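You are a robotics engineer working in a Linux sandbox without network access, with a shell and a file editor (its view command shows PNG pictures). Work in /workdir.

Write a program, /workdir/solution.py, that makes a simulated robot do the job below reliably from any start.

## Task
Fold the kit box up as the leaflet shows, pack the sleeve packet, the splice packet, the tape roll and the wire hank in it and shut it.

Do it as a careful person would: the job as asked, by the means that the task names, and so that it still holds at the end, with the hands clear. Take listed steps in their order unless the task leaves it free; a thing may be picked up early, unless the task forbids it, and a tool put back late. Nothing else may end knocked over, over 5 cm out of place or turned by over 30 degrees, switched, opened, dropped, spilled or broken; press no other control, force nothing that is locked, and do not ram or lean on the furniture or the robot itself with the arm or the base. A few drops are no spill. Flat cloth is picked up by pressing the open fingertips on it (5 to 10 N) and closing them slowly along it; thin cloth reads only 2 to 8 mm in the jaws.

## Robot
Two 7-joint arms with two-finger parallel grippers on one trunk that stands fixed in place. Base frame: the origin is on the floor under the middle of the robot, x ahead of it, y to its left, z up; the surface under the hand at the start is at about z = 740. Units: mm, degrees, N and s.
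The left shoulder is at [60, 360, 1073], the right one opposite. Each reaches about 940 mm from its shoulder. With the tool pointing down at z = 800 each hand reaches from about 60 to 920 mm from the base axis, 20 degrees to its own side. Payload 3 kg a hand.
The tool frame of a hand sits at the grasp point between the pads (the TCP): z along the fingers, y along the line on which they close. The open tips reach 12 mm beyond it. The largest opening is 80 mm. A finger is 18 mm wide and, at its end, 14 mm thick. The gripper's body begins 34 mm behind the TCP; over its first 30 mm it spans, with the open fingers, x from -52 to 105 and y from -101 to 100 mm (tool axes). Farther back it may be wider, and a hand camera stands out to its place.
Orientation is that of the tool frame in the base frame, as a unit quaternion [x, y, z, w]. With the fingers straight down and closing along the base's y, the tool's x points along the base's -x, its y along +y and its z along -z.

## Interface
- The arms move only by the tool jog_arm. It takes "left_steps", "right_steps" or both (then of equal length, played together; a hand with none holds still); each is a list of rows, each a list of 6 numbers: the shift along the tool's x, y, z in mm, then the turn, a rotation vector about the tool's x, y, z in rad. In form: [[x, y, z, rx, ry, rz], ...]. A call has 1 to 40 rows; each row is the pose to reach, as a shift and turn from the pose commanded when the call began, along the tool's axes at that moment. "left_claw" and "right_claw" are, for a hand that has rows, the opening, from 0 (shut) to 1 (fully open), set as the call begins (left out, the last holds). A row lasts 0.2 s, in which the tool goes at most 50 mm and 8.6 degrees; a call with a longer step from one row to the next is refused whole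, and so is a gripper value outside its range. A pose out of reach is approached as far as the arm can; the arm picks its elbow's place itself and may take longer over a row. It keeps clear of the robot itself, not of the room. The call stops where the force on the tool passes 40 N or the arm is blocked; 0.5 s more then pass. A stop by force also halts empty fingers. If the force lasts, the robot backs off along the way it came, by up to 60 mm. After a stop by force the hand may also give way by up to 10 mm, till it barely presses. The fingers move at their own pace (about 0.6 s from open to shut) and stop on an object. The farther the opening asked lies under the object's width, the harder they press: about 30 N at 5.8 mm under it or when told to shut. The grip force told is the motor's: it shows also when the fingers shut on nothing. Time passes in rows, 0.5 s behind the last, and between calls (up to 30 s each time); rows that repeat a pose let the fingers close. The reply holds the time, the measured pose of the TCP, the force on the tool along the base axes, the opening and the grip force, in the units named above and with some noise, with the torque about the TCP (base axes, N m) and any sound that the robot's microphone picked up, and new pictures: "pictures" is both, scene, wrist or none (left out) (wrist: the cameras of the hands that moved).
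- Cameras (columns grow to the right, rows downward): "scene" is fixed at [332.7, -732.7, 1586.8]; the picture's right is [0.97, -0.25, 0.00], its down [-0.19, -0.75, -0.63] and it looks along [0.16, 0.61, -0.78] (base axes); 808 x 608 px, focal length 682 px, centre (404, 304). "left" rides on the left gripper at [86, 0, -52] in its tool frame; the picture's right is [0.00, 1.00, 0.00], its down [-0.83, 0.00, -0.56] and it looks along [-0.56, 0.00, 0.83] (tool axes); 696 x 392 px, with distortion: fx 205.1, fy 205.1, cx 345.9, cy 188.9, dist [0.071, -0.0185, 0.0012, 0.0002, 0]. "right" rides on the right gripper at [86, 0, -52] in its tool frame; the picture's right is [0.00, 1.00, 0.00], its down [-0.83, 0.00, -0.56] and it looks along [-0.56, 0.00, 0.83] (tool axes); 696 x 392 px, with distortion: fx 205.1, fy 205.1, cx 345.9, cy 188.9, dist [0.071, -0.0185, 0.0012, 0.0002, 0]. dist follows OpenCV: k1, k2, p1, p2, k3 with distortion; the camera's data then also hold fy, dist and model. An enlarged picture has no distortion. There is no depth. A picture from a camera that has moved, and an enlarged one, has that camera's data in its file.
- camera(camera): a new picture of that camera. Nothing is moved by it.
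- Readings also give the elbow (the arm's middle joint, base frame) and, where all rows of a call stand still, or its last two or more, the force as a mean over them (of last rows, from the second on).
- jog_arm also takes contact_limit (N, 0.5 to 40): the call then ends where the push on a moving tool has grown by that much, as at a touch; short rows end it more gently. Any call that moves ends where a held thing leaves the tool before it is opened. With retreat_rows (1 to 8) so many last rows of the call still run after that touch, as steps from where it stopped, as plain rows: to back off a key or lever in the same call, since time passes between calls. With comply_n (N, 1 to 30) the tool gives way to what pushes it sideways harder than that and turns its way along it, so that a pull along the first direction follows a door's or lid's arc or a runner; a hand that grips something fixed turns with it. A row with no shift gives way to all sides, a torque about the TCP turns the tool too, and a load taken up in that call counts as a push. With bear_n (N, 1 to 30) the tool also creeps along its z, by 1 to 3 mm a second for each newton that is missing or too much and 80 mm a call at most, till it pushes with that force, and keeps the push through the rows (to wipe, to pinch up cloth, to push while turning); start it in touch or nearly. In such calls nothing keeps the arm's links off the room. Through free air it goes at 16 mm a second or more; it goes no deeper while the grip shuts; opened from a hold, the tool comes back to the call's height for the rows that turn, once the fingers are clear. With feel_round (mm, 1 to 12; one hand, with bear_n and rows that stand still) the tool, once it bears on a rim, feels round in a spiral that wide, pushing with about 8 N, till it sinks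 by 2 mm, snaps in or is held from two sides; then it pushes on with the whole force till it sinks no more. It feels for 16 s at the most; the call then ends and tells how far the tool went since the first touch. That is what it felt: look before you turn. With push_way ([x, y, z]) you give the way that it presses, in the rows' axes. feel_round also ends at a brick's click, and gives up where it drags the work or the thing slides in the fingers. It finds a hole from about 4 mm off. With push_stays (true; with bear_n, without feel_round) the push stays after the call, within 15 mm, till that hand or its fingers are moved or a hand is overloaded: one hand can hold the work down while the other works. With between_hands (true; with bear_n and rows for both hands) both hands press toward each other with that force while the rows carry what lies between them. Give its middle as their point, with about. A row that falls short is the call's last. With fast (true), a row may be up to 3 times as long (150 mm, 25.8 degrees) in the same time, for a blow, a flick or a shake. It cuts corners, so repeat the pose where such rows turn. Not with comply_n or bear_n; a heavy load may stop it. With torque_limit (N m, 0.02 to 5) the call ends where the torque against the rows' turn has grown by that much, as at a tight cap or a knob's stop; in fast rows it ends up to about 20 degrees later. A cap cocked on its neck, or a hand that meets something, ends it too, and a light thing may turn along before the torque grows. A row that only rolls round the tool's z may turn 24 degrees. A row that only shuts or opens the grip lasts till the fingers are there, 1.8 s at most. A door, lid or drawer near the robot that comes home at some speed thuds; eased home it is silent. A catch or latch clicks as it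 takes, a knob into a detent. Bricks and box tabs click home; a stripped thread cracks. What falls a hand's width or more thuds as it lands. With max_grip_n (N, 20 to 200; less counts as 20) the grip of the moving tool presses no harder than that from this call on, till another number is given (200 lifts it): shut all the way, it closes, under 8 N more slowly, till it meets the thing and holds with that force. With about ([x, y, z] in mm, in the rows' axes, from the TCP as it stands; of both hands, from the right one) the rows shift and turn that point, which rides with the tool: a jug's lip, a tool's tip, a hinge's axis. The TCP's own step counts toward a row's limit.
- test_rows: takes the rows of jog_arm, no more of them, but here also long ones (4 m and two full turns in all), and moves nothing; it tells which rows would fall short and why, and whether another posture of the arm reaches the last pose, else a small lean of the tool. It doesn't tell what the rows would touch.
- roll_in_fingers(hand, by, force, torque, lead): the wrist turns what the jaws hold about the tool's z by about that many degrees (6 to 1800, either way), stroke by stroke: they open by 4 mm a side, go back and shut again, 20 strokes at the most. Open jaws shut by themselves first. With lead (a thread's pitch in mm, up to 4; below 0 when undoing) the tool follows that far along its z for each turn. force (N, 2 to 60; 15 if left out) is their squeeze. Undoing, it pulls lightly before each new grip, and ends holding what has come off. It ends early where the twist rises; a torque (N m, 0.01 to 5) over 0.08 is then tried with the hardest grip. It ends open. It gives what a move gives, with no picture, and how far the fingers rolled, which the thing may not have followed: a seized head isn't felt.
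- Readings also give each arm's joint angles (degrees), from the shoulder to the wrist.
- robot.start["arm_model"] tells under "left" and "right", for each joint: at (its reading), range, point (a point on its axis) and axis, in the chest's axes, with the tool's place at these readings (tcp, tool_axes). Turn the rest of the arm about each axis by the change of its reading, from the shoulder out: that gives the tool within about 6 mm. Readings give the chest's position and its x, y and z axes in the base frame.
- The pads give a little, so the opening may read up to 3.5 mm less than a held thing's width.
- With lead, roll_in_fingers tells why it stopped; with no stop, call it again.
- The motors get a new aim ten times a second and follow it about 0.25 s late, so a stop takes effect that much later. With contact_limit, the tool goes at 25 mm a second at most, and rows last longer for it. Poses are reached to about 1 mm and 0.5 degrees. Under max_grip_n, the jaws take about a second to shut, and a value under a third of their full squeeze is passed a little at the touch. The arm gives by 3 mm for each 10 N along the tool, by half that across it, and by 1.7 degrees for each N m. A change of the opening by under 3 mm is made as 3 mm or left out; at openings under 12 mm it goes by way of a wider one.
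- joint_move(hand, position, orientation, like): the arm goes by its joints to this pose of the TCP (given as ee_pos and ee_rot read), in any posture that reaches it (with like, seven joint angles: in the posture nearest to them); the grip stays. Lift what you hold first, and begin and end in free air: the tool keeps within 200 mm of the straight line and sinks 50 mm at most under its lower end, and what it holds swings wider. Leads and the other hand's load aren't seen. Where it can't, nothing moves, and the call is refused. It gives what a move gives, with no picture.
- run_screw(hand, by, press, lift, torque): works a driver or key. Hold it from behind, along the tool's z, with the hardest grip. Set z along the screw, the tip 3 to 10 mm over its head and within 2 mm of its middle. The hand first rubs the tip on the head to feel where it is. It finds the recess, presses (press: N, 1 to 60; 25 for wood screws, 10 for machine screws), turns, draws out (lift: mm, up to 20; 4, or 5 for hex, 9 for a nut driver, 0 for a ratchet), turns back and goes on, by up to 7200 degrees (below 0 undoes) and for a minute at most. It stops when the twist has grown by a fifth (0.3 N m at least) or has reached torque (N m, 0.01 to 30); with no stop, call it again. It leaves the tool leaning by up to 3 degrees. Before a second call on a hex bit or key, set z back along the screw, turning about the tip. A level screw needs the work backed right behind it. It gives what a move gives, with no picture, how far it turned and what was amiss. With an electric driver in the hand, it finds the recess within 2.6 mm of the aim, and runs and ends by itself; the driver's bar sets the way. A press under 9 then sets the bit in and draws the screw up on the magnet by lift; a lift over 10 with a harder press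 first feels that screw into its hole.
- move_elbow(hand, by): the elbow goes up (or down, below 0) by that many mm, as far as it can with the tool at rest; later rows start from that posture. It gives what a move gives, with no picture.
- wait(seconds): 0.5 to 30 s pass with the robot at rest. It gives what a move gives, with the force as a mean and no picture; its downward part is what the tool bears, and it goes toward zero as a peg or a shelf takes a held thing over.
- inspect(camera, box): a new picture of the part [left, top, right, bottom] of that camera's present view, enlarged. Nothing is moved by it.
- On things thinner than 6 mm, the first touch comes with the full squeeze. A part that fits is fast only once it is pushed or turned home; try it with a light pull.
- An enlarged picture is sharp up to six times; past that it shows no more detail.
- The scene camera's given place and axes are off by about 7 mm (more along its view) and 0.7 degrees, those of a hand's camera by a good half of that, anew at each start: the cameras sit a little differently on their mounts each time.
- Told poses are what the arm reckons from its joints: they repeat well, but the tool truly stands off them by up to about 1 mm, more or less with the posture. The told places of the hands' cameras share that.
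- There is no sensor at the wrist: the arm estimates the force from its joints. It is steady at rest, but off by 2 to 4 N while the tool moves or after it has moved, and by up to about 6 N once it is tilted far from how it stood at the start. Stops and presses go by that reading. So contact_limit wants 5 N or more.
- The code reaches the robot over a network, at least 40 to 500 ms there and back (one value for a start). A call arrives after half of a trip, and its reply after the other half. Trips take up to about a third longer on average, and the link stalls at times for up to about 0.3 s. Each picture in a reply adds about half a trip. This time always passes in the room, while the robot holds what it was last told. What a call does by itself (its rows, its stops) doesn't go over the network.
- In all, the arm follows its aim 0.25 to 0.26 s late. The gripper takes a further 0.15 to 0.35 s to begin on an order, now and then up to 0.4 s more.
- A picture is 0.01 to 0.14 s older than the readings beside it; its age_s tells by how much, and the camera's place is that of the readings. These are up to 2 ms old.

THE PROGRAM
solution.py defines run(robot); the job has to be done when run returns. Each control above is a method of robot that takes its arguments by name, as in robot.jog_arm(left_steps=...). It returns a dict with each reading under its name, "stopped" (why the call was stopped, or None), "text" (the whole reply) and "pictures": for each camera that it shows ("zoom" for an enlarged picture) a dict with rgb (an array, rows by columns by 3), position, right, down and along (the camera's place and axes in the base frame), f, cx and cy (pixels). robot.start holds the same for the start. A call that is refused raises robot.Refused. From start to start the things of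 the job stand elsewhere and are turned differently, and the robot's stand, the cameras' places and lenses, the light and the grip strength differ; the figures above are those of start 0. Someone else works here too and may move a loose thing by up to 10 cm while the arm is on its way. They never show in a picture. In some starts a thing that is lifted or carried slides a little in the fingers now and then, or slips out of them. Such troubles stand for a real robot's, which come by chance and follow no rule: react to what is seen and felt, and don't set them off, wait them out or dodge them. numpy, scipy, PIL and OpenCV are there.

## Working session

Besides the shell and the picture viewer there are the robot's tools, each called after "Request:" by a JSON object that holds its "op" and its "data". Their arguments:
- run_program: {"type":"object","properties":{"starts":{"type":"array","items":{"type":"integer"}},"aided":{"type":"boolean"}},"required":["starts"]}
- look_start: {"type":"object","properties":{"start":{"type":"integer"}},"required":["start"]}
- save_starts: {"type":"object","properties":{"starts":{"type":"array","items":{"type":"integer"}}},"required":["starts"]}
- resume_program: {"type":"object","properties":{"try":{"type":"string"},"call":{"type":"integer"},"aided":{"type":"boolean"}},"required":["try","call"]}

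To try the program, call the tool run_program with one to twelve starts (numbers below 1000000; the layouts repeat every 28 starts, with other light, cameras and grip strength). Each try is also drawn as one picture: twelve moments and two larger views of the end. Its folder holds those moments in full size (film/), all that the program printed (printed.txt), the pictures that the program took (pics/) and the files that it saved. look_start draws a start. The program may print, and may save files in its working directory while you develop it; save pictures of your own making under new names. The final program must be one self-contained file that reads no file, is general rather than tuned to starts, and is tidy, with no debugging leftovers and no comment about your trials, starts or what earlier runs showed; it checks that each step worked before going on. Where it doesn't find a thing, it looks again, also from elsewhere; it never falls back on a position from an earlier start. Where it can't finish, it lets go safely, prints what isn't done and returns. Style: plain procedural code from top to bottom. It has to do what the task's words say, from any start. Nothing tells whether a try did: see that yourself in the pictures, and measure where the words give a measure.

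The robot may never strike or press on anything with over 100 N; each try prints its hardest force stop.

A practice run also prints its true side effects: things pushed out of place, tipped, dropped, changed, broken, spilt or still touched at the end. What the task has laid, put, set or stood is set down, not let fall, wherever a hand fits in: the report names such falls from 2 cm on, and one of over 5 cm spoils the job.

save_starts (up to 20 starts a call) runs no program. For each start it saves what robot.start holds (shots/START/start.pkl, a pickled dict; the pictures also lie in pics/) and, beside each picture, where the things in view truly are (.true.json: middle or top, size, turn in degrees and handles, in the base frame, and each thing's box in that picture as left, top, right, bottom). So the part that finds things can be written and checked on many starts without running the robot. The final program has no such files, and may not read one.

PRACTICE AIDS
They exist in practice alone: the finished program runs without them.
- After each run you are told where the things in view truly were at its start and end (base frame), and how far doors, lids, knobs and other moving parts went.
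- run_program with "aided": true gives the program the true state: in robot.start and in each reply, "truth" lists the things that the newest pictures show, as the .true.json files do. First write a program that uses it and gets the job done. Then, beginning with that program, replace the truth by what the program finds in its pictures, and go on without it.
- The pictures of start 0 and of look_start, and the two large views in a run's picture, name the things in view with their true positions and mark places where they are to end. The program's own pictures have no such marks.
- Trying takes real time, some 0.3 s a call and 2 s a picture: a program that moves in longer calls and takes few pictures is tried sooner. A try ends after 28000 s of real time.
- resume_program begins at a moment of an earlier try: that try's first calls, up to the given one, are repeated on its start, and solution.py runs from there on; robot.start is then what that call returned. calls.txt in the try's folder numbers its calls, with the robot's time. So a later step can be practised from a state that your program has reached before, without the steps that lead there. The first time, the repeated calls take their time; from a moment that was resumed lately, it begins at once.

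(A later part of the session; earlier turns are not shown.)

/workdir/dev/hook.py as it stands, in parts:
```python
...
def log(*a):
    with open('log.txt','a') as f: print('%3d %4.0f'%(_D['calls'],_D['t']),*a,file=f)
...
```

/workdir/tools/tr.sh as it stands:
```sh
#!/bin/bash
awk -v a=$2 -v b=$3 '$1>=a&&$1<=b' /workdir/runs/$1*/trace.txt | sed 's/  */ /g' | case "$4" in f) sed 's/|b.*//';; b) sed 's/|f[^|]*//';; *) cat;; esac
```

Request:
{"op": "run_program", "data": {"starts": [184,185,186,187,189,191]}}

```text
start 184: the program ran to its end; ended at 1283 s after 615 calls; force stops 1, the hardest at 44 N; side effects: none; picture: runs/074_start184/film.png
truly, at the start (base frame, mm): kit box middle [515.0, 94.0, 741.0], turned 12.0 degrees; sleeve packet middle [411.0, -319.0, 750.0], turned 10.0 degrees; kit box inside top [515.0, 96.0, 743.0], turned 12.0 degrees; splice packet middle [628.0, -355.0, 750.0], turned 29.0 degrees; tape roll middle [636.0, 483.0, 749.0], turned 86.0 degrees; wire hank middle [401.0, 576.0, 750.0], turned 78.0 degrees; kit box right lid wing middle [568.0, 357.0, 741.0], turned to 0.0 degrees (shut 90.0, open 0.0); kit box right back ear middle [604.0, 239.0, 741.0], turned to 0.0 degrees (shut 90.0, open 0.0); leaflet middle [797.0, -26.0, 873.0], turned -99.0 degrees; kit box lid middle [463.0, 330.0, 741.0], turned to 0.0 degrees (shut 90.0, open 0.0); kit box back wall middle [489.0, 215.0, 741.0], turned to -0.0 degrees (shut 90.0, open 0.0); kit box lid flap middle [439.0, 441.0, 741.0], turned to 0.0 degrees (shut 90.0, open 0.0); kit box inner wall middle [554.0, -84.0, 741.0], turned to -0.0 degrees (shut 90.0, open 0.0); kit box right side middle [630.0, 120.0, 741.0], turned to 0.0 degrees (shut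 90.0, open 0.0); kit box wall top middle [548.0, -55.0, 741.0], turned to -0.0 degrees (shut 90.0, open 0.0); kit box right front ear middle [657.0, 0.0, 741.0], turned to -0.0 degrees (shut 90.0, open 0.0)
truly, at the end (base frame, mm): kit box wall top middle [482.0, -171.0, 795.0], turned to 88.8 degrees (shut 90.0, open 0.0); kit box lid flap middle [482.0, -163.0, 773.0], turned to 87.5 degrees (shut 90.0, open 0.0); kit box front wall middle [482.0, -174.0, 768.0], turned to 89.5 degrees (shut 90.0, open 0.0); kit box inner wall middle [482.0, -167.0, 769.0], turned to 90.4 degrees (shut 90.0, open 0.0); kit box back wall middle [481.0, 20.0, 768.0], turned to 87.6 degrees (shut 90.0, open 0.0); kit box lid middle [481.0, -70.0, 795.0], turned to 92.2 degrees (shut 90.0, open 0.0); kit box left lid wing middle [394.0, -75.0, 774.0], turned to 88.4 degrees (shut 90.0, open 0.0); kit box right lid wing middle [569.0, -73.0, 774.0], turned to 88.3 degrees (shut 90.0, open 0.0); kit box left side middle [390.0, -78.0, 768.0], turned to 89.3 degrees (shut 90.0, open 0.0); kit box right side middle [573.0, -77.0, 768.0], turned to 89.3 degrees (shut 90.0, open 0.0); leaflet middle [797.0, -26.0, 873.0], turned -99.0 degrees
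truly, parts that move: kit box right lid wing turns from 90 (shut) to 0 (open) degrees: 0 at the start, 0 to 151.2 on the way, 88.3 at the end; kit box right back ear turns from 90 (shut) to 0 (open) degrees: 0 at the start, -5.9 to 147.5 on the way, 89.5 at the end; kit box lid turns from 90 (shut) to 0 (open) degrees: 0 at the start, -1.9 to 92.2 on the way, 92.2 at the end; kit box back wall turns from 90 (shut) to 0 (open) degrees: -0 at the start, -2.9 to 89.4 on the way, 87.6 at the end; kit box lid flap turns from 90 (shut) to 0 (open) degrees: 0 at the start, -14.8 to 100.6 on the way, 87.5 at the end; kit box inner wall turns from 90 (shut) to 0 (open) degrees: -0 at the start, -0 to 108.3 on the way, 90.4 at the end; kit box right side turns from 90 (shut) to 0 (open) degrees: 0 at the start, 0 to 138.4 on the way, 89.3 at the end; kit box wall top turns from 90 (shut) to 0 (open) degrees: -0 at the start, -0 to 95.8 on the way, 88.8 at the end
The kit box is folded, packed and shut.

start 185: the program ran to its end; ended at 1422 s after 605 calls; force stops 0; side effects: none; picture: runs/074_start185/film.png
truly, at the start (base frame, mm): kit box middle [565.0, -164.0, 741.0], turned 16.0 degrees; sleeve packet middle [497.0, -548.0, 750.0], turned -155.0 degrees; kit box inside top [565.0, -162.0, 743.0], turned 16.0 degrees; splice packet middle [612.0, -428.0, 750.0], turned 3.0 degrees; tape roll middle [785.0, 288.0, 749.0], turned 108.0 degrees; wire hank middle [454.0, 358.0, 750.0], turned 114.0 degrees; kit box lid middle [497.0, 68.0, 741.0], turned to 0.0 degrees (shut 90.0, open 0.0); kit box lid flap middle [465.0, 176.0, 741.0], turned to 0.0 degrees (shut 90.0, open 0.0); kit box right lid wing middle [600.0, 102.0, 741.0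], turned to 0.0 degrees (shut 90.0, open 0.0); kit box left lid wing middle [393.0, 41.0, 741.0], turned to 0.0 degrees (shut 90.0, open 0.0); kit box back wall middle [530.0, -45.0, 741.0], turned to 0.0 degrees (shut 90.0, open 0.0); kit box right back ear middle [644.0, -13.0, 741.0], turned to 0.0 degrees (shut 90.0, open 0.0); kit box left back ear middle [417.0, -80.0, 741.0], turned to 0.0 degrees (shut 90.0, open 0.0); kit box inner wall middle [617.0, -339.0, 741.0], turned to 0.0 degrees (shut 90.0, open 0.0); kit box wall top middle [609.0, -311.0, 741.0], turned to -0.0 degrees (shut 90.0, open 0.0); kit box front wall middle [600.0, -282.0, 741.0], turned to -0.0 degrees (shut 90.0, open 0.0)
truly, at the end (base frame, mm): kit box wall top middle [507.0, -205.0, 794.0], turned to 90.5 degrees (shut 90.0, open 0.0); kit box front wall middle [507.0, -208.0, 768.0], turned to 89.5 degrees (shut 90.0, open 0.0); kit box inner wall middle [507.0, -201.0, 768.0], turned to 88.7 degrees (shut 90.0, open 0.0); kit box back wall middle [506.0, -14.0, 768.0], turned to 87.7 degrees (shut 90.0, open 0.0); kit box lid middle [506.0, -104.0, 791.0], turned to 94.3 degrees (shut 90.0, open 0.0); kit box right lid wing middle [593.0, -107.0, 770.0], turned to 89.6 degrees (shut 90.0, open 0.0); kit box left lid wing middle [419.0, -107.0, 770.0], turned to 88.2 degrees (shut 90.0, open 0.0); kit box right side middle [598.0, -111.0, 768.0], turned to 89.6 degrees (shut 90.0, open 0.0); kit box left side middle [415.0, -112.0, 768.0], turned to 89.6 degrees (shut 90.0, open 0.0); leaflet middle [844.0, -124.0, 873.0], turned -80.0 degrees
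truly, parts that move: kit box lid turns from 90 (shut) to 0 (open) degrees: 0 at the start, -2.4 to 94.3 on the way, 94.3 at the end; kit box lid flap turns from 90 (shut) to 0 (open) degrees: 0 at the start, -15.9 to 104.3 on the way, 85.4 at the end; kit box right lid wing turns from 90 (shut) to 0 (open) degrees: 0 at the start, -0.2 to 153.9 on the way, 89.6 at the end; kit box left lid wing turns from 90 (shut) to 0 (open) degrees: 0 at the start, 0 to 150.8 on the way, 88.2 at the end; kit box back wall turns from 90 (shut) to 0 (open) degrees: 0 at the start, -2.1 to 90.3 on the way, 87.7 at the end; kit box right back ear turns from 90 (shut) to 0 (open) degrees: 0 at the start, -5.8 to 148.7 on the way, 89.5 at the end; kit box left back ear turns from 90 (shut) to 0 (open) degrees: 0 at the start, -9.6 to 150.2 on the way, 89.5 at the end; kit box inner wall turns from 90 (shut) to 0 (open) degrees: 0 at the start, -1.4 to 108.8 on the way, 88.7 at the end
The kit box is folded, packed and shut.

start 186: the program ran to its end; ended at 610 s after 469 calls; force stops 0; side effects: none; picture: runs/074_start186/film.png
truly, at the start (base frame, mm): kit box middle [486.0, -84.0, 741.0], turned 2.0 degrees; sleeve packet middle [384.0, -433.0, 750.0], turned 86.0 degrees; kit box inside top [486.0, -83.0, 743.0], turned 2.0 degrees; splice packet middle [675.0, -423.0, 750.0], turned -77.0 degrees; tape roll middle [556.0, 377.0, 749.0], turned 62.0 degrees; wire hank middle [334.0, 357.0, 750.0], turned 144.0 degrees; kit box lid middle [476.0, 157.0, 741.0], turned to 0.0 degrees (shut 90.0, open 0.0); kit box right lid wing middle [584.0, 164.0, 741.0], turned to 0.0 degrees (shut 90.0, open 0.0); kit box lid flap middle [472.0, 270.0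, 741.0], turned to 0.0 degrees (shut 90.0, open 0.0); kit box back wall middle [481.0, 39.0, 741.0], turned to -0.0 degrees (shut 90.0, open 0.0); kit box left lid wing middle [368.0, 156.0, 741.0], turned to 0.0 degrees (shut 90.0, open 0.0); kit box right back ear middle [599.0, 42.0, 741.0], turned to 0.0 degrees (shut 90.0, open 0.0); kit box left back ear middle [363.0, 33.0, 741.0], turned to 0.0 degrees (shut 90.0, open 0.0); kit box inner wall middle [493.0, -267.0, 741.0], turned to -0.0 degrees (shut 90.0, open 0.0); kit box wall top middle [492.0, -238.0, 741.0], turned to -0.0 degrees (shut 90.0, open 0.0); kit box front wall middle [490.0, -208.0, 741.0], turned to -0.0 degrees (shut 90.0, open 0.0)
truly, at the end (base frame, mm): kit box middle [486.0, -84.0, 741.0], turned 2.0 degrees; sleeve packet middle [384.0, -433.0, 750.0], turned 86.0 degrees; kit box inside top [486.0, -83.0, 743.0], turned 2.0 degrees; splice packet middle [675.0, -423.0, 750.0], turned -77.0 degrees; tape roll middle [556.0, 377.0, 749.0], turned 62.0 degrees; wire hank middle [340.0, 455.0, 750.0], turned -180.0 degrees; kit box left front ear middle [372.0, -211.0, 741.0], turned to -0.0 degrees (shut 90.0, open 0.0); kit box left lid wing middle [368.0, 156.0, 741.0], turned to 0.0 degrees (shut 90.0, open 0.0); kit box lid flap middle [472.0, 270.0, 741.0], turned to 0.0 degrees (shut 90.0, open 0.0); kit box inner wall middle [493.0, -267.0, 741.0], turned to -0.0 degrees (shut 90.0, open 0.0); kit box wall top middle [492.0, -238.0, 741.0], turned to -0.0 degrees (shut 90.0, open 0.0); kit box front wall middle [490.0, -208.0, 741.0], turned to -0.0 degrees (shut 90.0, open 0.0); kit box lid middle [476.0, 157.0, 741.0], turned to 0.0 degrees (shut 90.0, open 0.0); kit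 box left side middle [368.0, -89.0, 741.0], turned to 0.0 degrees (shut 90.0, open 0.0); kit box left back ear middle [363.0, 33.0, 741.0], turned to 0.0 degrees (shut 90.0, open 0.0); kit box right lid wing middle [584.0, 164.0, 741.0], turned to 0.0 degrees (shut 90.0, open 0.0)
truly, parts that move: kit box lid turns from 90 (shut) to 0 (open) degrees: 0 at the start, 0 to 0 on the way, 0 at the end; kit box right lid wing turns from 90 (shut) to 0 (open) degrees: 0 at the start, 0 to 0 on the way, 0 at the end; kit box lid flap turns from 90 (shut) to 0 (open) degrees: 0 at the start, 0 to 0 on the way, 0 at the end; kit box back wall turns from 90 (shut) to 0 (open) degrees: -0 at the start, -0 to -0 on the way, -0 at the end; kit box left lid wing turns from 90 (shut) to 0 (open) degrees: 0 at the start, 0 to 0 on the way, 0 at the end; kit box right back ear turns from 90 (shut) to 0 (open) degrees: 0 at the start, 0 to 0 on the way, 0 at the end; kit box left back ear turns from 90 (shut) to 0 (open) degrees: 0 at the start, 0 to 0 on the way, 0 at the end; kit box inner wall turns from 90 (shut) to 0 (open) degrees: -0 at the start, -0 to -0 on the way, -0 at the end
Stopped, as the blank could not be laid square and clear. Not done: laying the blank out, raising the side walls, turning the ears in, locking the front wall, folding the back wall, the wings and the flap, packing the things, shutting the lid.

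start 187: the program ran to its end; ended at 1092 s after 557 calls; force stops 0; side effects: none; picture: runs/074_start187/film.png
truly, at the start (base frame, mm): kit box middle [591.0, -21.0, 741.0], turned 29.0 degrees; sleeve packet middle [484.0, -477.0, 750.0], turned 109.0 degrees; kit box inside top [590.0, -19.0, 743.0], turned 29.0 degrees; splice packet middle [523.0, -346.0, 750.0], turned -76.0 degrees; tape roll middle [721.0, 309.0, 749.0], turned 80.0 degrees; wire hank middle [704.0, 444.0, 750.0], turned -86.0 degrees; kit box lid middle [472.0, 189.0, 741.0], turned to 0.0 degrees (shut 90.0, open 0.0); kit box right lid wing middle [564.0, 245.0, 741.0], turned to 0.0 degrees (shut 90.0, open 0.0); kit box lid flap middle [416.0, 288.0, 741.0], turned to 0.0 degrees (shut 90.0, open 0.0); kit box back wall middle [530.0, 86.0, 741.0], turned to -0.0 degrees (shut 90.0, open 0.0); kit box left lid wing middle [376.0, 139.0, 741.0], turned to 0.0 degrees (shut 90.0, open 0.0); kit box right back ear middle [633.0, 144.0, 741.0], turned to 0.0 degrees (shut 90.0, open 0.0); kit box left front ear middle [549.0, -186.0, 741.0], turned to -0.0 degrees (shut 90.0, open 0.0); kit box inner wall middle [681.0, -180.0, 741.0], turned to 0.0 degrees (shut 90.0, open 0.0); kit box left back ear middle [428.0, 28.0, 741.0], turned to 0.0 degrees (shut 90.0, open 0.0); kit box wall top middle [666.0, -154.0, 741.0], turned to 0.0 degrees (shut 90.0, open 0.0)
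truly, at the end (base frame, mm): kit box wall top middle [554.0, -169.0, 795.0], turned to 90.2 degrees (shut 90.0, open 0.0); kit box front wall middle [554.0, -172.0, 768.0], turned to 89.5 degrees (shut 90.0, open 0.0); kit box inner wall middle [554.0, -165.0, 768.0], turned to 89.1 degrees (shut 90.0, open 0.0); kit box back wall middle [555.0, 22.0, 768.0], turned to 87.7 degrees (shut 90.0, open 0.0); kit box lid middle [554.0, -69.0, 791.0], turned to 94.3 degrees (shut 90.0, open 0.0); kit box right lid wing middle [642.0, -72.0, 770.0], turned to 88.3 degrees (shut 90.0, open 0.0); kit box left lid wing middle [467.0, -71.0, 770.0], turned to 88.3 degrees (shut 90.0, open 0.0); kit box right side middle [646.0, -76.0, 768.0], turned to 89.6 degrees (shut 90.0, open 0.0); kit box left side middle [463.0, -75.0, 768.0], turned to 89.6 degrees (shut 90.0, open 0.0); leaflet middle [947.0, -35.0, 873.0], turned -81.0 degrees
truly, parts that move: kit box lid turns from 90 (shut) to 0 (open) degrees: 0 at the start, -2.7 to 94.3 on the way, 94.3 at the end; kit box right lid wing turns from 90 (shut) to 0 (open) degrees: 0 at the start, -0.1 to 152.2 on the way, 88.3 at the end; kit box lid flap turns from 90 (shut) to 0 (open) degrees: 0 at the start, -19 to 100.1 on the way, 85.4 at the end; kit box back wall turns from 90 (shut) to 0 (open) degrees: -0 at the start, -0.8 to 89.7 on the way, 87.7 at the end; kit box left lid wing turns from 90 (shut) to 0 (open) degrees: 0 at the start, 0 to 152 on the way, 88.3 at the end; kit box right back ear turns from 90 (shut) to 0 (open) degrees: 0 at the start, -4.9 to 148.3 on the way, 89.5 at the end; kit box left front ear turns from 90 (shut) to 0 (open) degrees: -0 at the start, -11.9 to 150.3 on the way, 89.6 at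 the end; kit box inner wall turns from 90 (shut) to 0 (open) degrees: 0 at the start, -0.5 to 107.8 on the way, 89.1 at the end
The kit box is folded, packed and shut.

start 189: the program ran to its end; ended at 1178 s after 551 calls; force stops 0; side effects: none; picture: runs/074_start189/film.png
truly, at the start (base frame, mm): kit box middle [594.0, -164.0, 741.0], turned -14.0 degrees; sleeve packet middle [740.0, -504.0, 750.0], turned -6.0 degrees; kit box inside top [595.0, -162.0, 743.0], turned -14.0 degrees; splice packet middle [514.0, -504.0, 750.0], turned 18.0 degrees; tape roll middle [737.0, 323.0, 749.0], turned -174.0 degrees; wire hank middle [596.0, 351.0, 750.0], turned 155.0 degrees; kit box left lid wing middle [548.0, 99.0, 741.0], turned to 0.0 degrees (shut 90.0, open 0.0); kit box left back ear middle [509.0, -17.0, 741.0], turned to 0.0 degrees (shut 90.0, open 0.0); kit box inner wall middle [551.0, -341.0, 741.0], turned to -0.0 degrees (shut 90.0, open 0.0); kit box wall top middle [558.0, -313.0, 741.0], turned to -0.0 degrees (shut 90.0, open 0.0); kit box front wall middle [565.0, -284.0, 741.0], turned to -0.0 degrees (shut 90.0, open 0.0); kit box lid middle [652.0, 70.0, 741.0], turned to 0.0 degrees (shut 90.0, open 0.0); kit box left front ear middle [451.0, -255.0, 741.0], turned to -0.0 degrees (shut 90.0, open 0.0); kit box back wall middle [624.0, -44.0, 741.0], turned to -0.0 degrees (shut 90.0, open 0.0); kit box left side middle [480.0, -136.0, 741.0], turned to 0.0 degrees (shut 90.0, open 0.0); kit box right front ear middle [680.0, -311.0, 741.0], turned to -0.0 degrees (shut 90.0, open 0.0)
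truly, at the end (base frame, mm): kit box wall top middle [556.0, -169.0, 795.0], turned to 89.8 degrees (shut 90.0, open 0.0); kit box front wall middle [556.0, -172.0, 768.0], turned to 89.5 degrees (shut 90.0, open 0.0); kit box lid flap middle [555.0, -160.0, 771.0], turned to 86.9 degrees (shut 90.0, open 0.0); kit box inner wall middle [555.0, -165.0, 768.0], turned to 89.5 degrees (shut 90.0, open 0.0); kit box back wall middle [553.0, 22.0, 768.0], turned to 87.6 degrees (shut 90.0, open 0.0); kit box lid middle [554.0, -68.0, 794.0], turned to 92.9 degrees (shut 90.0, open 0.0); kit box left lid wing middle [467.0, -73.0, 773.0], turned to 88.0 degrees (shut 90.0, open 0.0); kit box right lid wing middle [642.0, -70.0, 773.0], turned to 88.6 degrees (shut 90.0, open 0.0); kit box left side middle [463.0, -76.0, 768.0], turned to 89.4 degrees (shut 90.0, open 0.0); kit box right side middle [646.0, -74.0, 768.0], turned to 89.4 degrees (shut 90.0, open 0.0); leaflet middle [934.0, -62.0, 873.0], turned -79.0 degrees
truly, parts that move: kit box left lid wing turns from 90 (shut) to 0 (open) degrees: 0 at the start, 0 to 148.3 on the way, 88 at the end; kit box left back ear turns from 90 (shut) to 0 (open) degrees: 0 at the start, -8.7 to 150.4 on the way, 89.5 at the end; kit box inner wall turns from 90 (shut) to 0 (open) degrees: -0 at the start, -0.3 to 108.5 on the way, 89.5 at the end; kit box wall top turns from 90 (shut) to 0 (open) degrees: -0 at the start, -0.1 to 97.3 on the way, 89.8 at the end; kit box front wall turns from 90 (shut) to 0 (open) degrees: -0 at the start, -0.2 to 92.1 on the way, 89.5 at the end; kit box lid turns from 90 (shut) to 0 (open) degrees: 0 at the start, -1.9 to 92.9 on the way, 92.9 at the end; kit box left front ear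 turns from 90 (shut) to 0 (open) degrees: -0 at the start, -8.4 to 151.3 on the way, 89.6 at the end; kit box back wall turns from 90 (shut) to 0 (open) degrees: -0 at the start, -1.1 to 90 on the way, 87.6 at the end
The kit box is folded, packed and shut.

start 191: the program ran to its end; ended at 477 s after 232 calls; force stops 1, the hardest at 40 N; side effects: none; picture: runs/074_start191/film.png
truly, at the start (base frame, mm): kit box middle [470.0, 61.0, 741.0], turned -28.0 degrees; sleeve packet middle [465.0, -250.0, 750.0], turned 45.0 degrees; kit box inside top [470.0, 63.0, 743.0], turned -28.0 degrees; splice packet middle [697.0, -274.0, 750.0], turned -164.0 degrees; tape roll middle [397.0, 446.0, 749.0], turned -84.0 degrees; wire hank middle [510.0, 474.0, 750.0], turned -25.0 degrees; kit box right front ear middle [515.0, -103.0, 741.0], turned to -0.0 degrees (shut 90.0, open 0.0); kit box left lid wing middle [491.0, 328.0, 741.0], turned to 0.0 degrees (shut 90.0, open 0.0); kit box front wall middle [411.0, -48.0, 741.0], turned to -0.0 degrees (shut 90.0, open 0.0); kit box wall top middle [397.0, -74.0, 741.0], turned to 0.0 degrees (shut 90.0, open 0.0); kit box inner wall middle [383.0, -100.0, 741.0], turned to 0.0 degrees (shut 90.0, open 0.0); kit box right side middle [574.0, 5.0, 741.0], turned to 0.0 degrees (shut 90.0, open 0.0); kit box lid middle [584.0, 274.0, 741.0], turned to 0.0 degrees (shut 90.0, open 0.0); kit box left back ear middle [424.0, 225.0, 741.0], turned to 0.0 degrees (shut 90.0, open 0.0); kit box lid flap middle [638.0, 373.0, 741.0], turned to 0.0 degrees (shut 90.0, open 0.0); kit box back wall middle [528.0, 170.0, 741.0], turned to -0.0 degrees (shut 90.0, open 0.0)
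truly, at the end (base frame, mm): kit box middle [553.0, -70.0, 742.0], turned 9.0 degrees; sleeve packet middle [404.0, -366.0, 750.0], turned 0.0 degrees; kit box inside top [553.0, -68.0, 743.0], turned 9.0 degrees; splice packet middle [717.0, -290.0, 750.0], turned -180.0 degrees; tape roll middle [397.0, 446.0, 749.0], turned -84.0 degrees; wire hank middle [536.0, 500.0, 750.0], turned 0.0 degrees; kit box wall top middle [577.0, -221.0, 742.0], turned to 0.2 degrees (shut 90.0, open 0.0); kit box lid middle [515.0, 168.0, 741.0], turned to 0.0 degrees (shut 90.0, open 0.0); kit box inner wall middle [582.0, -250.0, 742.0], turned to 0.1 degrees (shut 90.0, open 0.0); kit box front wall middle [572.0, -192.0, 742.0], turned to 0.2 degrees (shut 90.0, open 0.0); kit box left front ear middle [464.0, -208.0, 761.0], turned to 0.2 degrees (shut 90.0, open 0.0); kit box back wall middle [533.0, 52.0, 742.0], turned to -0.0 degrees (shut 90.0, open 0.0); kit box right lid wing middle [621.0, 189.0, 742.0], turned to 1.3 degrees (shut 90.0, open 0.0); kit box left lid wing middle [408.0, 155.0, 742.0], turned to 1.3 degrees (shut 90.0, open 0.0); kit box left back ear middle [425.0, 34.0, 761.0], turned to 0.2 degrees (shut 90.0, open 0.0); kit box lid flap middle [497.0, 280.0, 742.0], turned to 0.1 degrees (shut 90.0, open 0.0)
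truly, parts that move: kit box right front ear turns from 90 (shut) to 0 (open) degrees: -0 at the start, -0 to -0 on the way, 0 at the end; kit box left lid wing turns from 90 (shut) to 0 (open) degrees: 0 at the start, 0 to 1.4 on the way, 1.3 at the end; kit box front wall turns from 90 (shut) to 0 (open) degrees: -0 at the start, -0 to 1.4 on the way, 0.2 at the end; kit box wall top turns from 90 (shut) to 0 (open) degrees: 0 at the start, 0 to 0.3 on the way, 0.2 at the end; kit box inner wall turns from 90 (shut) to 0 (open) degrees: 0 at the start, 0 to 0.1 on the way, 0.1 at the end; kit box right side turns from 90 (shut) to 0 (open) degrees: 0 at the start, -0.1 to 25.9 on the way, 5.2 at the end; kit box lid turns from 90 (shut) to 0 (open) degrees: 0 at the start, 0 to 0.8 on the way, 0 at the end; kit box left back ear turns from 90 (shut) to 0 (open) degrees: 0 at the start, 0 to 0.2 on the way, 0.2 at the end
Stopped, as one side does not stay folded. Not done: raising the side walls, turning the ears in, locking the front wall, folding the back wall, the wings and the flap, packing the things, shutting the lid.
```

```bash
cd /workdir; head -45 runs/074_start186/log.txt | cut -c1-170; echo; sed -n '/calibrate/,$p' runs/074_start191/log.txt | cut -c1-210
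```

```text
  6    5 find_thing  tape roll [554 376 85] 
  6    5 find_thing  splice packet [670 -428 104] 
  6    5 find_thing  sleeve packet [376 -425 86] 
  6    5 find_thing  wire hank [335 355 143] 
  6    5 survey [483 -87 2] edge 255.0 ends [-650 565] leaf [675 -15 -14] 
  6    5 choose_grasp sleeve packet right [376 -425 86] [0, 0, 0, 0, 0, 0] 
  9   12 find_thing  sleeve packet [382 -438 86] 
 10   13 choose_grasp sleeve packet right [382 -438 86] [0, 0, 0, 0, 0, 0] 
 12   14 find_thing  sleeve packet MISS 
 18   20 find_thing  sleeve packet [376 -425 86] 
 18   20 choose_grasp sleeve packet right [376 -425 86] [0, 0, 0, 0, 0, 0] 
 21   25 find_thing  sleeve packet [382 -437 85] 
 22   26 choose_grasp sleeve packet right [382 -437 85] [0, 0, 0, 0, 0, 0] 
 24   28 find_thing  sleeve packet MISS 
 30   34 find_thing  sleeve packet [385 -438 86] 
 30   34 choose_grasp sleeve packet right [385 -438 86] [0, 0, 0, 0, 0, 0] 
 33   38 find_thing  sleeve packet MISS 
 39   45 find_thing  sleeve packet [383 -439 85] 
 39   45 choose_grasp sleeve packet right [383 -439 85] [0, 0, 0, 0, 0, 0] 
 42   49 find_thing  sleeve packet MISS 
 42   49   FAIL pick sleeve packet RuntimeError('the sleeve packet was not found or not gripped')  |f [-112.7 -348.1 83.4] F[1 0 1] w80.0 |b [17.0 546.3 320.2] F[-2 -1 1]
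 45   55 let_go  
 48   58 find_thing  tape roll [561 375 33] 
 48   58 find_thing  splice packet [677 -431 109] 
 48   58 find_thing  sleeve packet [376 -423 266] 
 48   58 find_thing  wire hank [336 355 143] 
 48   58 choose_grasp wire hank left [336 355 143] [180, 0, 10, 0, 0, 0] 
 51   64 find_thing  wire hank [332 356 143] 
 56   71 pick wire hank  
 56   71 choose_grasp wire hank left [333 448 0] 0 [0, 0, 0, 0, 0, 0] 
 56   71 choose_grasp wire hank left [347 462 0] 0 [0, 0, 0, 0, 0, 0] 
 59   79 put_aside left wire hank [426 -80 0]  
 64   85 find_thing  tape roll [559 375 5] 
 64   85 find_thing  splice packet MISS 
 64   85 find_thing  sleeve packet [376 -423 267] 
 64   85 find_thing  wire hank [342 451 180] 
 64   85 choose_grasp sleeve packet right [376 -423 267] [180, 0, 0, 0, 0, 0] 
 67   92 find_thing  sleeve packet MISS 
 73   98 find_thing  sleeve packet [376 -425 86] 
 73   98 choose_grasp sleeve packet right [376 -425 86] [0, 0, 0, 0, 0, 0] 
 76  103 find_thing  sleeve packet MISS 
 82  110 find_thing  sleeve packet [384 -439 86] 
 82  110 choose_grasp sleeve packet right [384 -439 86] [0, 0, 0, 0, 0, 0] 
 85  114 find_thing  sleeve packet MISS 
 91  121 find_thing  sleeve packet [383 -439 85] 

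 77  147 calibrate [514.0, -81.8, 1.0] [-0.3, -0.2, -3.3, 0.1, 0.3, -0.5, -0.1] [-4.5, 2.4, 9.2, -0.1, 0.4, -0.9, -0.2] n810 
 77  147 lay_out  
 97  191 lever -1 0  
100  194 look  side-1:7 n324 0.2% 
119  231 lever 1 0  
122  233 look  side+1:7 n256 0.2% 
145  269   STOP row 9 (left hand): passed its limit at 40 N (the re
149  277 lift_side -1 0  
152  279 look  side-1:82 n111 2.3% 
167  305   FAIL lift_side 1 0 RuntimeError('the edge slipped off the finger')  |f [88.6 -43.0 9.3] F[6 1 6] w80.0 |b [-13.2 44.1 5.0] F[-3 3 19] w79.7
170  313 let_go  
173  315 look  side+1:33 n150 1.8% 
184  351 bend_side 1 0  
187  353 look  side+1:32 n137 1.7% 
198  388 bend_side 1 1  
201  391 look  side+1:33 n138 1.7% 
212  427 bend_side 1 2  
215  430 look  side+1:33 n135 1.8% 
226  467 bend_side 1 3  
229  469 look  side+1:33 n145 1.7% 
229  469   FAIL raise_sides RuntimeError('one side does not stay folded')  |f [-0.6 -130.6 149.8] F[0 0 -1] w79.8 |b [-0.9 191.0 150.4] F[0 0 -1] w79.5
232  477 let_go  
```

```bash
cd /workdir; bash tools/tr.sh 074_start191 133 149 | cut -c1-150; echo; bash tools/tr.sh 074_start189 100 175 | grep -B1 -A0 "lift_side" | cut -c1-150 | head -12; cat tools/vv.py; python tools/vv.py o 074_start191/151 074_start191/152 074_start191/172 074_start191/173
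```

```text
133 254 lean_on |f [-98.4 -42.2 7.1] F[-11 -1 3] w80.0 |b [16.5 45.0 4.9] F[2 2 19] w79.5
134 255 lean_on |f [-97.1 -42.2 10.4] F[-8 -2 1] w80.0 |b [16.7 45.1 4.9] F[2 2 19] w79.5
135 256 lean_on |f [-95.8 -42.4 10.6] F[-11 -2 3] w80.0 |b [17.3 45.1 5.1] F[4 2 18] w79.5
136 257 lean_on |f [-92.9 -42.3 16.4] F[-8 -1 0] w80.0 |b [17.4 45.1 5.1] F[4 2 18] w79.5
137 258 lean_on |f [-92.1 -42.5 16.6] F[-12 -2 3] w80.0 |b [17.8 45.2 5.2] F[5 2 19] w79.5
138 260 lean_on |f [-88.6 -42.5 22.0] F[-9 -2 0] w80.0 |b [17.7 45.2 5.2] F[5 2 18] w79.4
139 261 lean_on |f [-83.5 -42.5 28.3] F[-6 -2 -2] w80.0 |b [17.7 45.2 5.2] F[5 1 18] w79.4
140 262 lean_on |f [-81.1 -42.4 30.1] F[-10 -3 4] w80.0 |b [17.7 45.2 5.2] F[5 2 18] w79.4
141 263 lean_on |f [-73.1 -42.1 35.5] F[-7 -2 2] w80.0 |b [17.8 45.2 5.2] F[5 2 18] w79.4
142 264 lean_on |f [-69.4 -41.4 36.6] F[-7 0 2] w80.0 |b [17.8 45.2 5.2] F[5 2 18] w79.4
143 266 lean_on |f [-67.0 -41.6 37.7] F[-8 0 8] w80.0 |b [17.8 45.2 5.2] F[5 1 18] w79.4
144 267 lean_on |f [-64.6 -41.7 38.4] F[-9 -1 10] w80.0 |b [17.8 45.2 5.2] F[5 1 18] w79.4
145 269 lift_side |f [-39.5 -42.1 42.7] F[1 1 -1] w80.0 |b [18.8 46.1 5.4] F[2 1 0] w79.5
146 271 lift_side |f [-25.2 -42.3 48.2] F[-3 0 0] w80.0 |b [18.5 45.5 5.1] F[6 4 19] w79.4
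147 274 lift_side |f [-109.3 -42.6 80.0] F[0 1 -1] w79.8 |b [18.3 45.2 5.3] F[4 5 19] w79.4
148 276 ease_off |f [-109.0 -42.3 79.7] F[1 1 -1] w79.8 |b [14.3 45.4 10.3] F[2 -1 -1] w79.5
149 277 ease_off |f [-108.9 -42.4 79.7] F[0 1 -1] w79.8 |b [14.2 45.0 90.3] F[1 -1 -1] w79.5

102 179 lift_side |f [-112.4 -71.4 75.4] F[-1 0 0] w80.0 |b [12.9 44.7 69.8] F[0 -1 -2] w80.0
--
118 202 lean_on |f [-78.7 -42.5 35.0] F[-9 -3 3] w80.0 |b [18.4 44.5 5.2] F[3 0 17] w80.0
119 204 lift_side |f [-42.5 -41.9 45.9] F[-11 -2 -2] w80.0 |b [19.1 44.3 5.2] F[4 -1 17] w80.0
120 208 lift_side |f [-108.7 -41.7 79.5] F[0 0 0] w80.0 |b [18.9 44.2 5.2] F[3 -1 16] w79.7
--
123 212 look |f [0.3 -130.0 149.8] F[-1 -1 0] w80.0 |b [0.4 189.5 150.8] F[-2 -2 -1] w80.0
126 214 lift_side |f [111.5 -70.8 74.4] F[-1 -1 0] w80.0 |b [-14.0 44.6 69.4] F[0 -2 0] w80.0
--
142 237 lean_on |f [88.1 -42.6 37.7] F[9 0 2] w80.0 |b [-14.3 43.7 5.2] F[-5 0 19] w80.0
143 240 lift_side |f [49.2 -41.9 48.2] F[5 -1 -1] w80.0 |b [-14.3 43.7 5.2] F[-5 0 19] w80.0
144 243 lift_side |f [108.9 -42.1 80.2] F[-1 -1 0] w80.0 |b [-14.1 43.6 5.2] F[-4 -1 19] w80.0
"""helpers: load the src program and saved views"""
import glob,pickle,numpy as np,cv2,os,sys
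G={}
exec(''.join(open(f).read() for f in sorted(glob.glob('/workdir/src/*.py'))),G)
G['state']['edge']=0; G['state']['cast']={'left':np.zeros(2),'right':np.zeros(2)}
def rundir(run): return sorted(glob.glob('/workdir/runs/%s*'%run))[0]
def load(run,call,setstate=True):
    d=pickle.load(open(rundir(run)+'/v%04d.pkl'%call,'rb')); p=d['picture']; p['rgb']=cv2.imdecode(p['rgb'],1)[...,::-1].copy()
    if setstate: G['state'].update(d['state'])
    d['view']=G['view_of'](d['side'],p); d['T']={t['name']:t for t in d['truth'] or []}
    d['und']=cv2.undistort(p['rgb'],d['view']['lens'],np.array(p['dist'],float))
    return d
def calls(run): return [int(os.path.basename(f)[1:5]) for f in sorted(glob.glob(rundir(run)+'/v*.pkl'))]
def classes(v):
    o=np.zeros(v['warm'].shape+(3,),np.uint8)
    for k,c in dict(table=(0,110,0),card=(160,110,60),white=(255,255,255),red=(255,0,0),yellow=(255,255,0),blue=(0,0,255)).items(): o[v[k]]=c
    return o
def overlay(d):
    im=d['und'].copy(); fr=G['panel_frames']()
    for n,p in G['PANELS'].items():
        s,t=fr[n]; px,ok=G['project'](d['view'],(np.r_[p['rim']]+[0,0,1.5])@t.T+s)
        for q in px[ok]:
            if 0<=q[0]<695 and 0<=q[1]<391: im[int(round(q[1])),int(round(q[0]))]=(255,0,255)
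    return im
def sheet(ims,cols=2,name='/workdir/view/s.png',scale=1):
    ims=list(ims)
    while len(ims)%cols: ims.append(0*ims[0])
    o=np.vstack([np.hstack(ims[i:i+cols]) for i in range(0,len(ims),cols)])
    cv2.imwrite(name,cv2.resize(o,None,fx=scale,fy=scale,interpolation=cv2.INTER_AREA)[...,::-1])
if __name__=='__main__':
    ims=[]
    for a in sys.argv[2:]:
        r,c=a.split('/'); d=load(r,int(c))
        ims+={'c':lambda:[d['und'],classes(d['view'])],'o':lambda:[overlay(d)],'p':lambda:[d['und']]}[sys.argv[1]]()
    sheet(ims)
def relook(run,cs,*scans,pre=None,fn=None):
    D=[load(run,c) for c in cs]; it=iter([d['view'] for d in D]*3)
    G.update(move=lambda *a,**k:0,sync=lambda *a:0,snapshot=lambda h:next(it))
    if pre: G['expect'](pre)
    try: V=G['look'](*scans,spots=dict(list(G['LOW'].items())[:len(cs)])); c,t=G['overlap'](V)
    except RuntimeError as e: print(e); return D
    print(run,cs,G['state']['model']['place'].round(1),{n:round(G['fold'](n),1) for s in scans for n in s},'%.1f%%'%(100*t/c),'left',len(list(it)))
    return D
```

View /workdir/view/s.png

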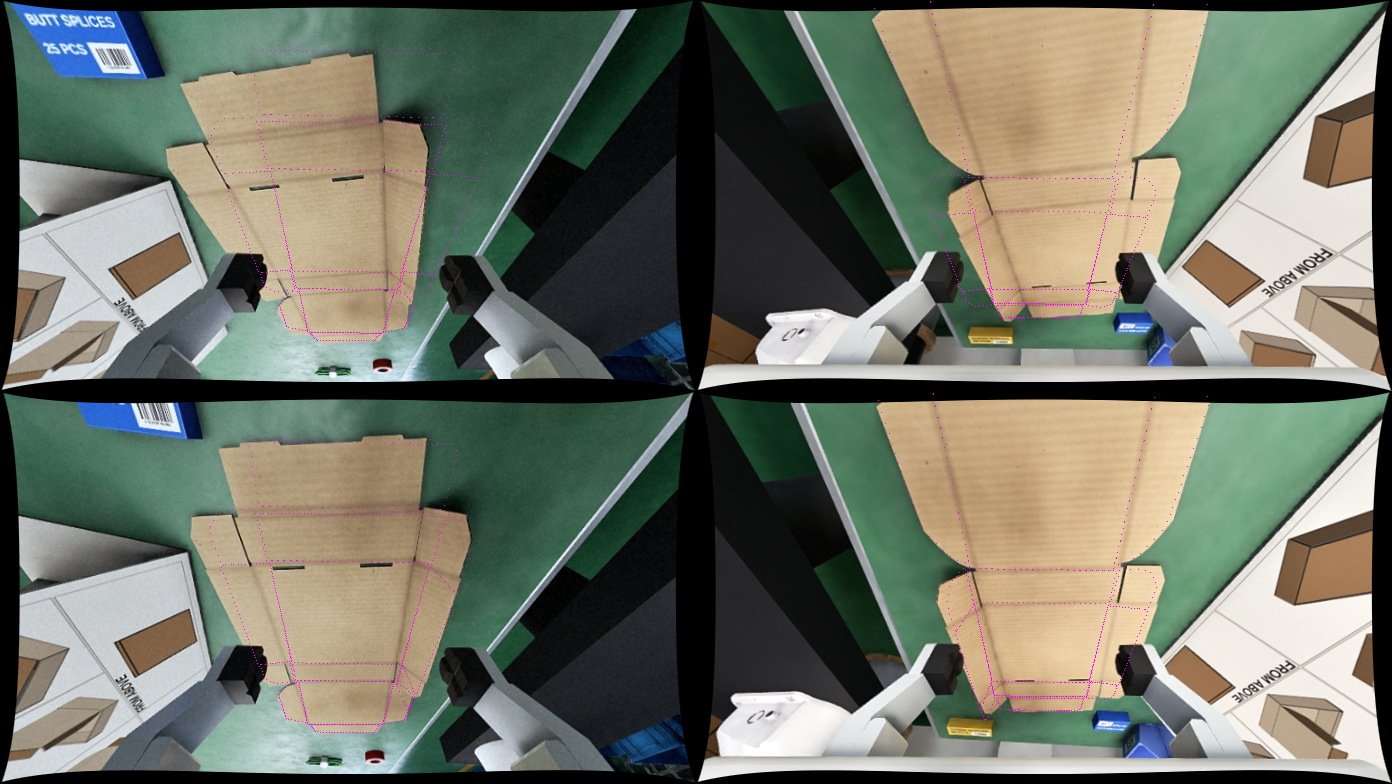

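```bash
cd /workdir; python - <<'E'
import glob,re,collections,numpy as np
S=collections.defaultdict(list)
for f in glob.glob('runs/06[6-9]*/log.txt')+glob.glob('runs/07*/log.txt'):
    for l in open(f):
        m=re.match(r'\s*(\d+)\s+\d+ look\s+(.*?) n(\d+) ([\d.]+)%',l)
        if m:
            key=re.sub(r':-?\d+','',m[2]).strip()[:28]; S[key].append((int(m[3]),float(m[4]),f[5:17]+'/'+m[1]))
for k,v in S.items():
    n=sorted(v); p=sorted(v,key=lambda a:-a[1])
    print(k,len(v),'n',[a[0] for a in n[:7]],int(np.median([a[0] for a in v])),n[0][2],'%',[a[1] for a in p[:7]],np.median([a[1] for a in v]),p[0][2])
E
grep -h -B1 " lift_side" runs/06[6-9]*/trace.txt runs/07*/trace.txt | grep lean_on | sed 's/.*|f \[\([-0-9.]*\).*|b.*/\1/' | sort -n | tr '\n' ' '; sed -n '/^def overlap/,/^def [b-z]*(.*$/p' src/10_see.py | head -5; grep -n "^def " src/10_see.py | tr '\n' ' '
```

```text
side-1 62 n [111, 219, 244, 254, 261, 265, 265] 294 074_start191/152 % [2.3, 0.5, 0.4, 0.4, 0.4, 0.4, 0.3] 0.2 074_start191/152
side+1 61 n [135, 137, 138, 145, 150, 211, 215] 270 074_start191/215 % [1.8, 1.8, 1.7, 1.7, 1.7, 1.2, 0.3] 0.2 074_start191/173
ear+1-1 18 n [259, 281, 281, 287, 293, 294, 296] 304 067_start114/193 % [0.5, 0.4, 0.3, 0.3, 0.3, 0.2, 0.2] 0.2 071_start146/201
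ear-1-1 18 n [260, 271, 279, 280, 280, 290, 296] 300 067_start114/209 % [0.5, 0.4, 0.3, 0.3, 0.3, 0.2, 0.2] 0.2 066_start50//227
ear+1+1 18 n [257, 278, 292, 293, 293, 296, 301] 304 067_start114/225 % [0.6, 0.5, 0.4, 0.4, 0.3, 0.3, 0.3] 0.3 071_start146/235
ear-1+1 18 n [268, 292, 292, 304, 304, 305, 311] 319 067_start114/241 % [0.5, 0.5, 0.4, 0.4, 0.3, 0.3, 0.3] 0.3 066_start50//259
front  wall t inner  side-1  33 n [249, 273, 276, 277, 279, 283, 284] 302 074_start184/265 % [0.7, 0.6, 0.5, 0.4, 0.4, 0.3, 0.3] 0.2 066_start50//304
back w lid flap wing-1 wing+ 54 n [181, 184, 188, 201, 201, 202, 204] 210 066_start50//320 % [0.7, 0.6, 0.6, 0.6, 0.5, 0.5, 0.5] 0.3 071_start146/325
front  wing+1 wing-1 flap 18 n [286, 309, 312, 322, 324, 337, 342] 352 071_start136/340 % [1.0, 0.9, 0.7, 0.5, 0.5, 0.4, 0.4] 0.35 066_start50//368
wing+1 18 n [247, 264, 264, 267, 269, 271, 273] 281 071_start154/405 % [0.8, 0.7, 0.5, 0.4, 0.4, 0.3, 0.3] 0.3 066_start50//387
wing-1 18 n [253, 257, 260, 262, 265, 268, 269] 273 066_start50//404 % [0.7, 0.6, 0.5, 0.4, 0.4, 0.4, 0.4] 0.3 066_start50//404
 108 n [241, 246, 249, 250, 254, 254, 255] 269 068_start61//459 % [0.9, 0.8, 0.8, 0.8, 0.8, 0.8, 0.7] 0.3 071_start146/438
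flap 60 n [104, 106, 108, 108, 110, 110, 114] 235 071_start120/542 % [2.2, 2.0, 1.8, 1.7, 1.7, 1.6, 1.5] 0.7 071_start146/545
back w lid flap 18 n [209, 250, 259, 271, 273, 274, 274] 275 067_start112/633 % [1.7, 1.6, 1.4, 1.2, 1.1, 1.0, 0.8] 0.7 066_start50//560
-82.0 -81.5 -81.0 -80.5 -80.4 -80.3 -80.2 -79.8 -79.0 -78.7 -78.5 -78.3 -77.1 -75.1 -64.6 -64.5 85.3 86.0 86.6 86.8 86.8 86.8 87.2 87.3 87.4 87.7 88.1 88.8 88.9 90.9 91.0 def overlap(views):
    """How many pixels under the model show card, and how many show the bare table."""
    frames = panel_frames()
    masks = [shadow(view, frames) > 0 for view in views]
    return [sum(np.count_nonzero(view[colour] & mask) for view, mask in zip(views, masks)) for colour in ('card', 'bare')]
5:def view_of(side, picture): 28:def balance(view): 38:def snapshot(hand): 43:def camera_of(view): 49:def project(view, points): 56:def on_table(view, pixels, height): 62:def sample(image, pixels): 66:def grown(mask, size): 72:def both_sides(*corners): 76:def panel(parent, hinge, axis, sense, corners): 89:def blank_panels(): 113:def fold(name): 117:def expect(folds): 121:def panel_frames(): 131:def shadow(view, frames): 143:def overlap(views): 150:def match_outline(view, reach): 179:def fit_box(views, free, reaches=(12, 6, 3, 3)): 207:def contrast(views, name): 216:def scan(choices, score): 232:def from_above(views, colour): 245:def stencil(polygons, turn, size): 253:def best_spot(evidence, pattern): 259:def find_blank(views): 272:def find_leaflet(views): 285:def find_edge(views): 299:def find_bin(views): 311:def solid(length, width, low, high, rounded=False): 330:def patches(view, colour): 353:def sightings(view, name): 372:def find_thing(views, name): 379:def local(points, place): 384:def ground(place): 
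```

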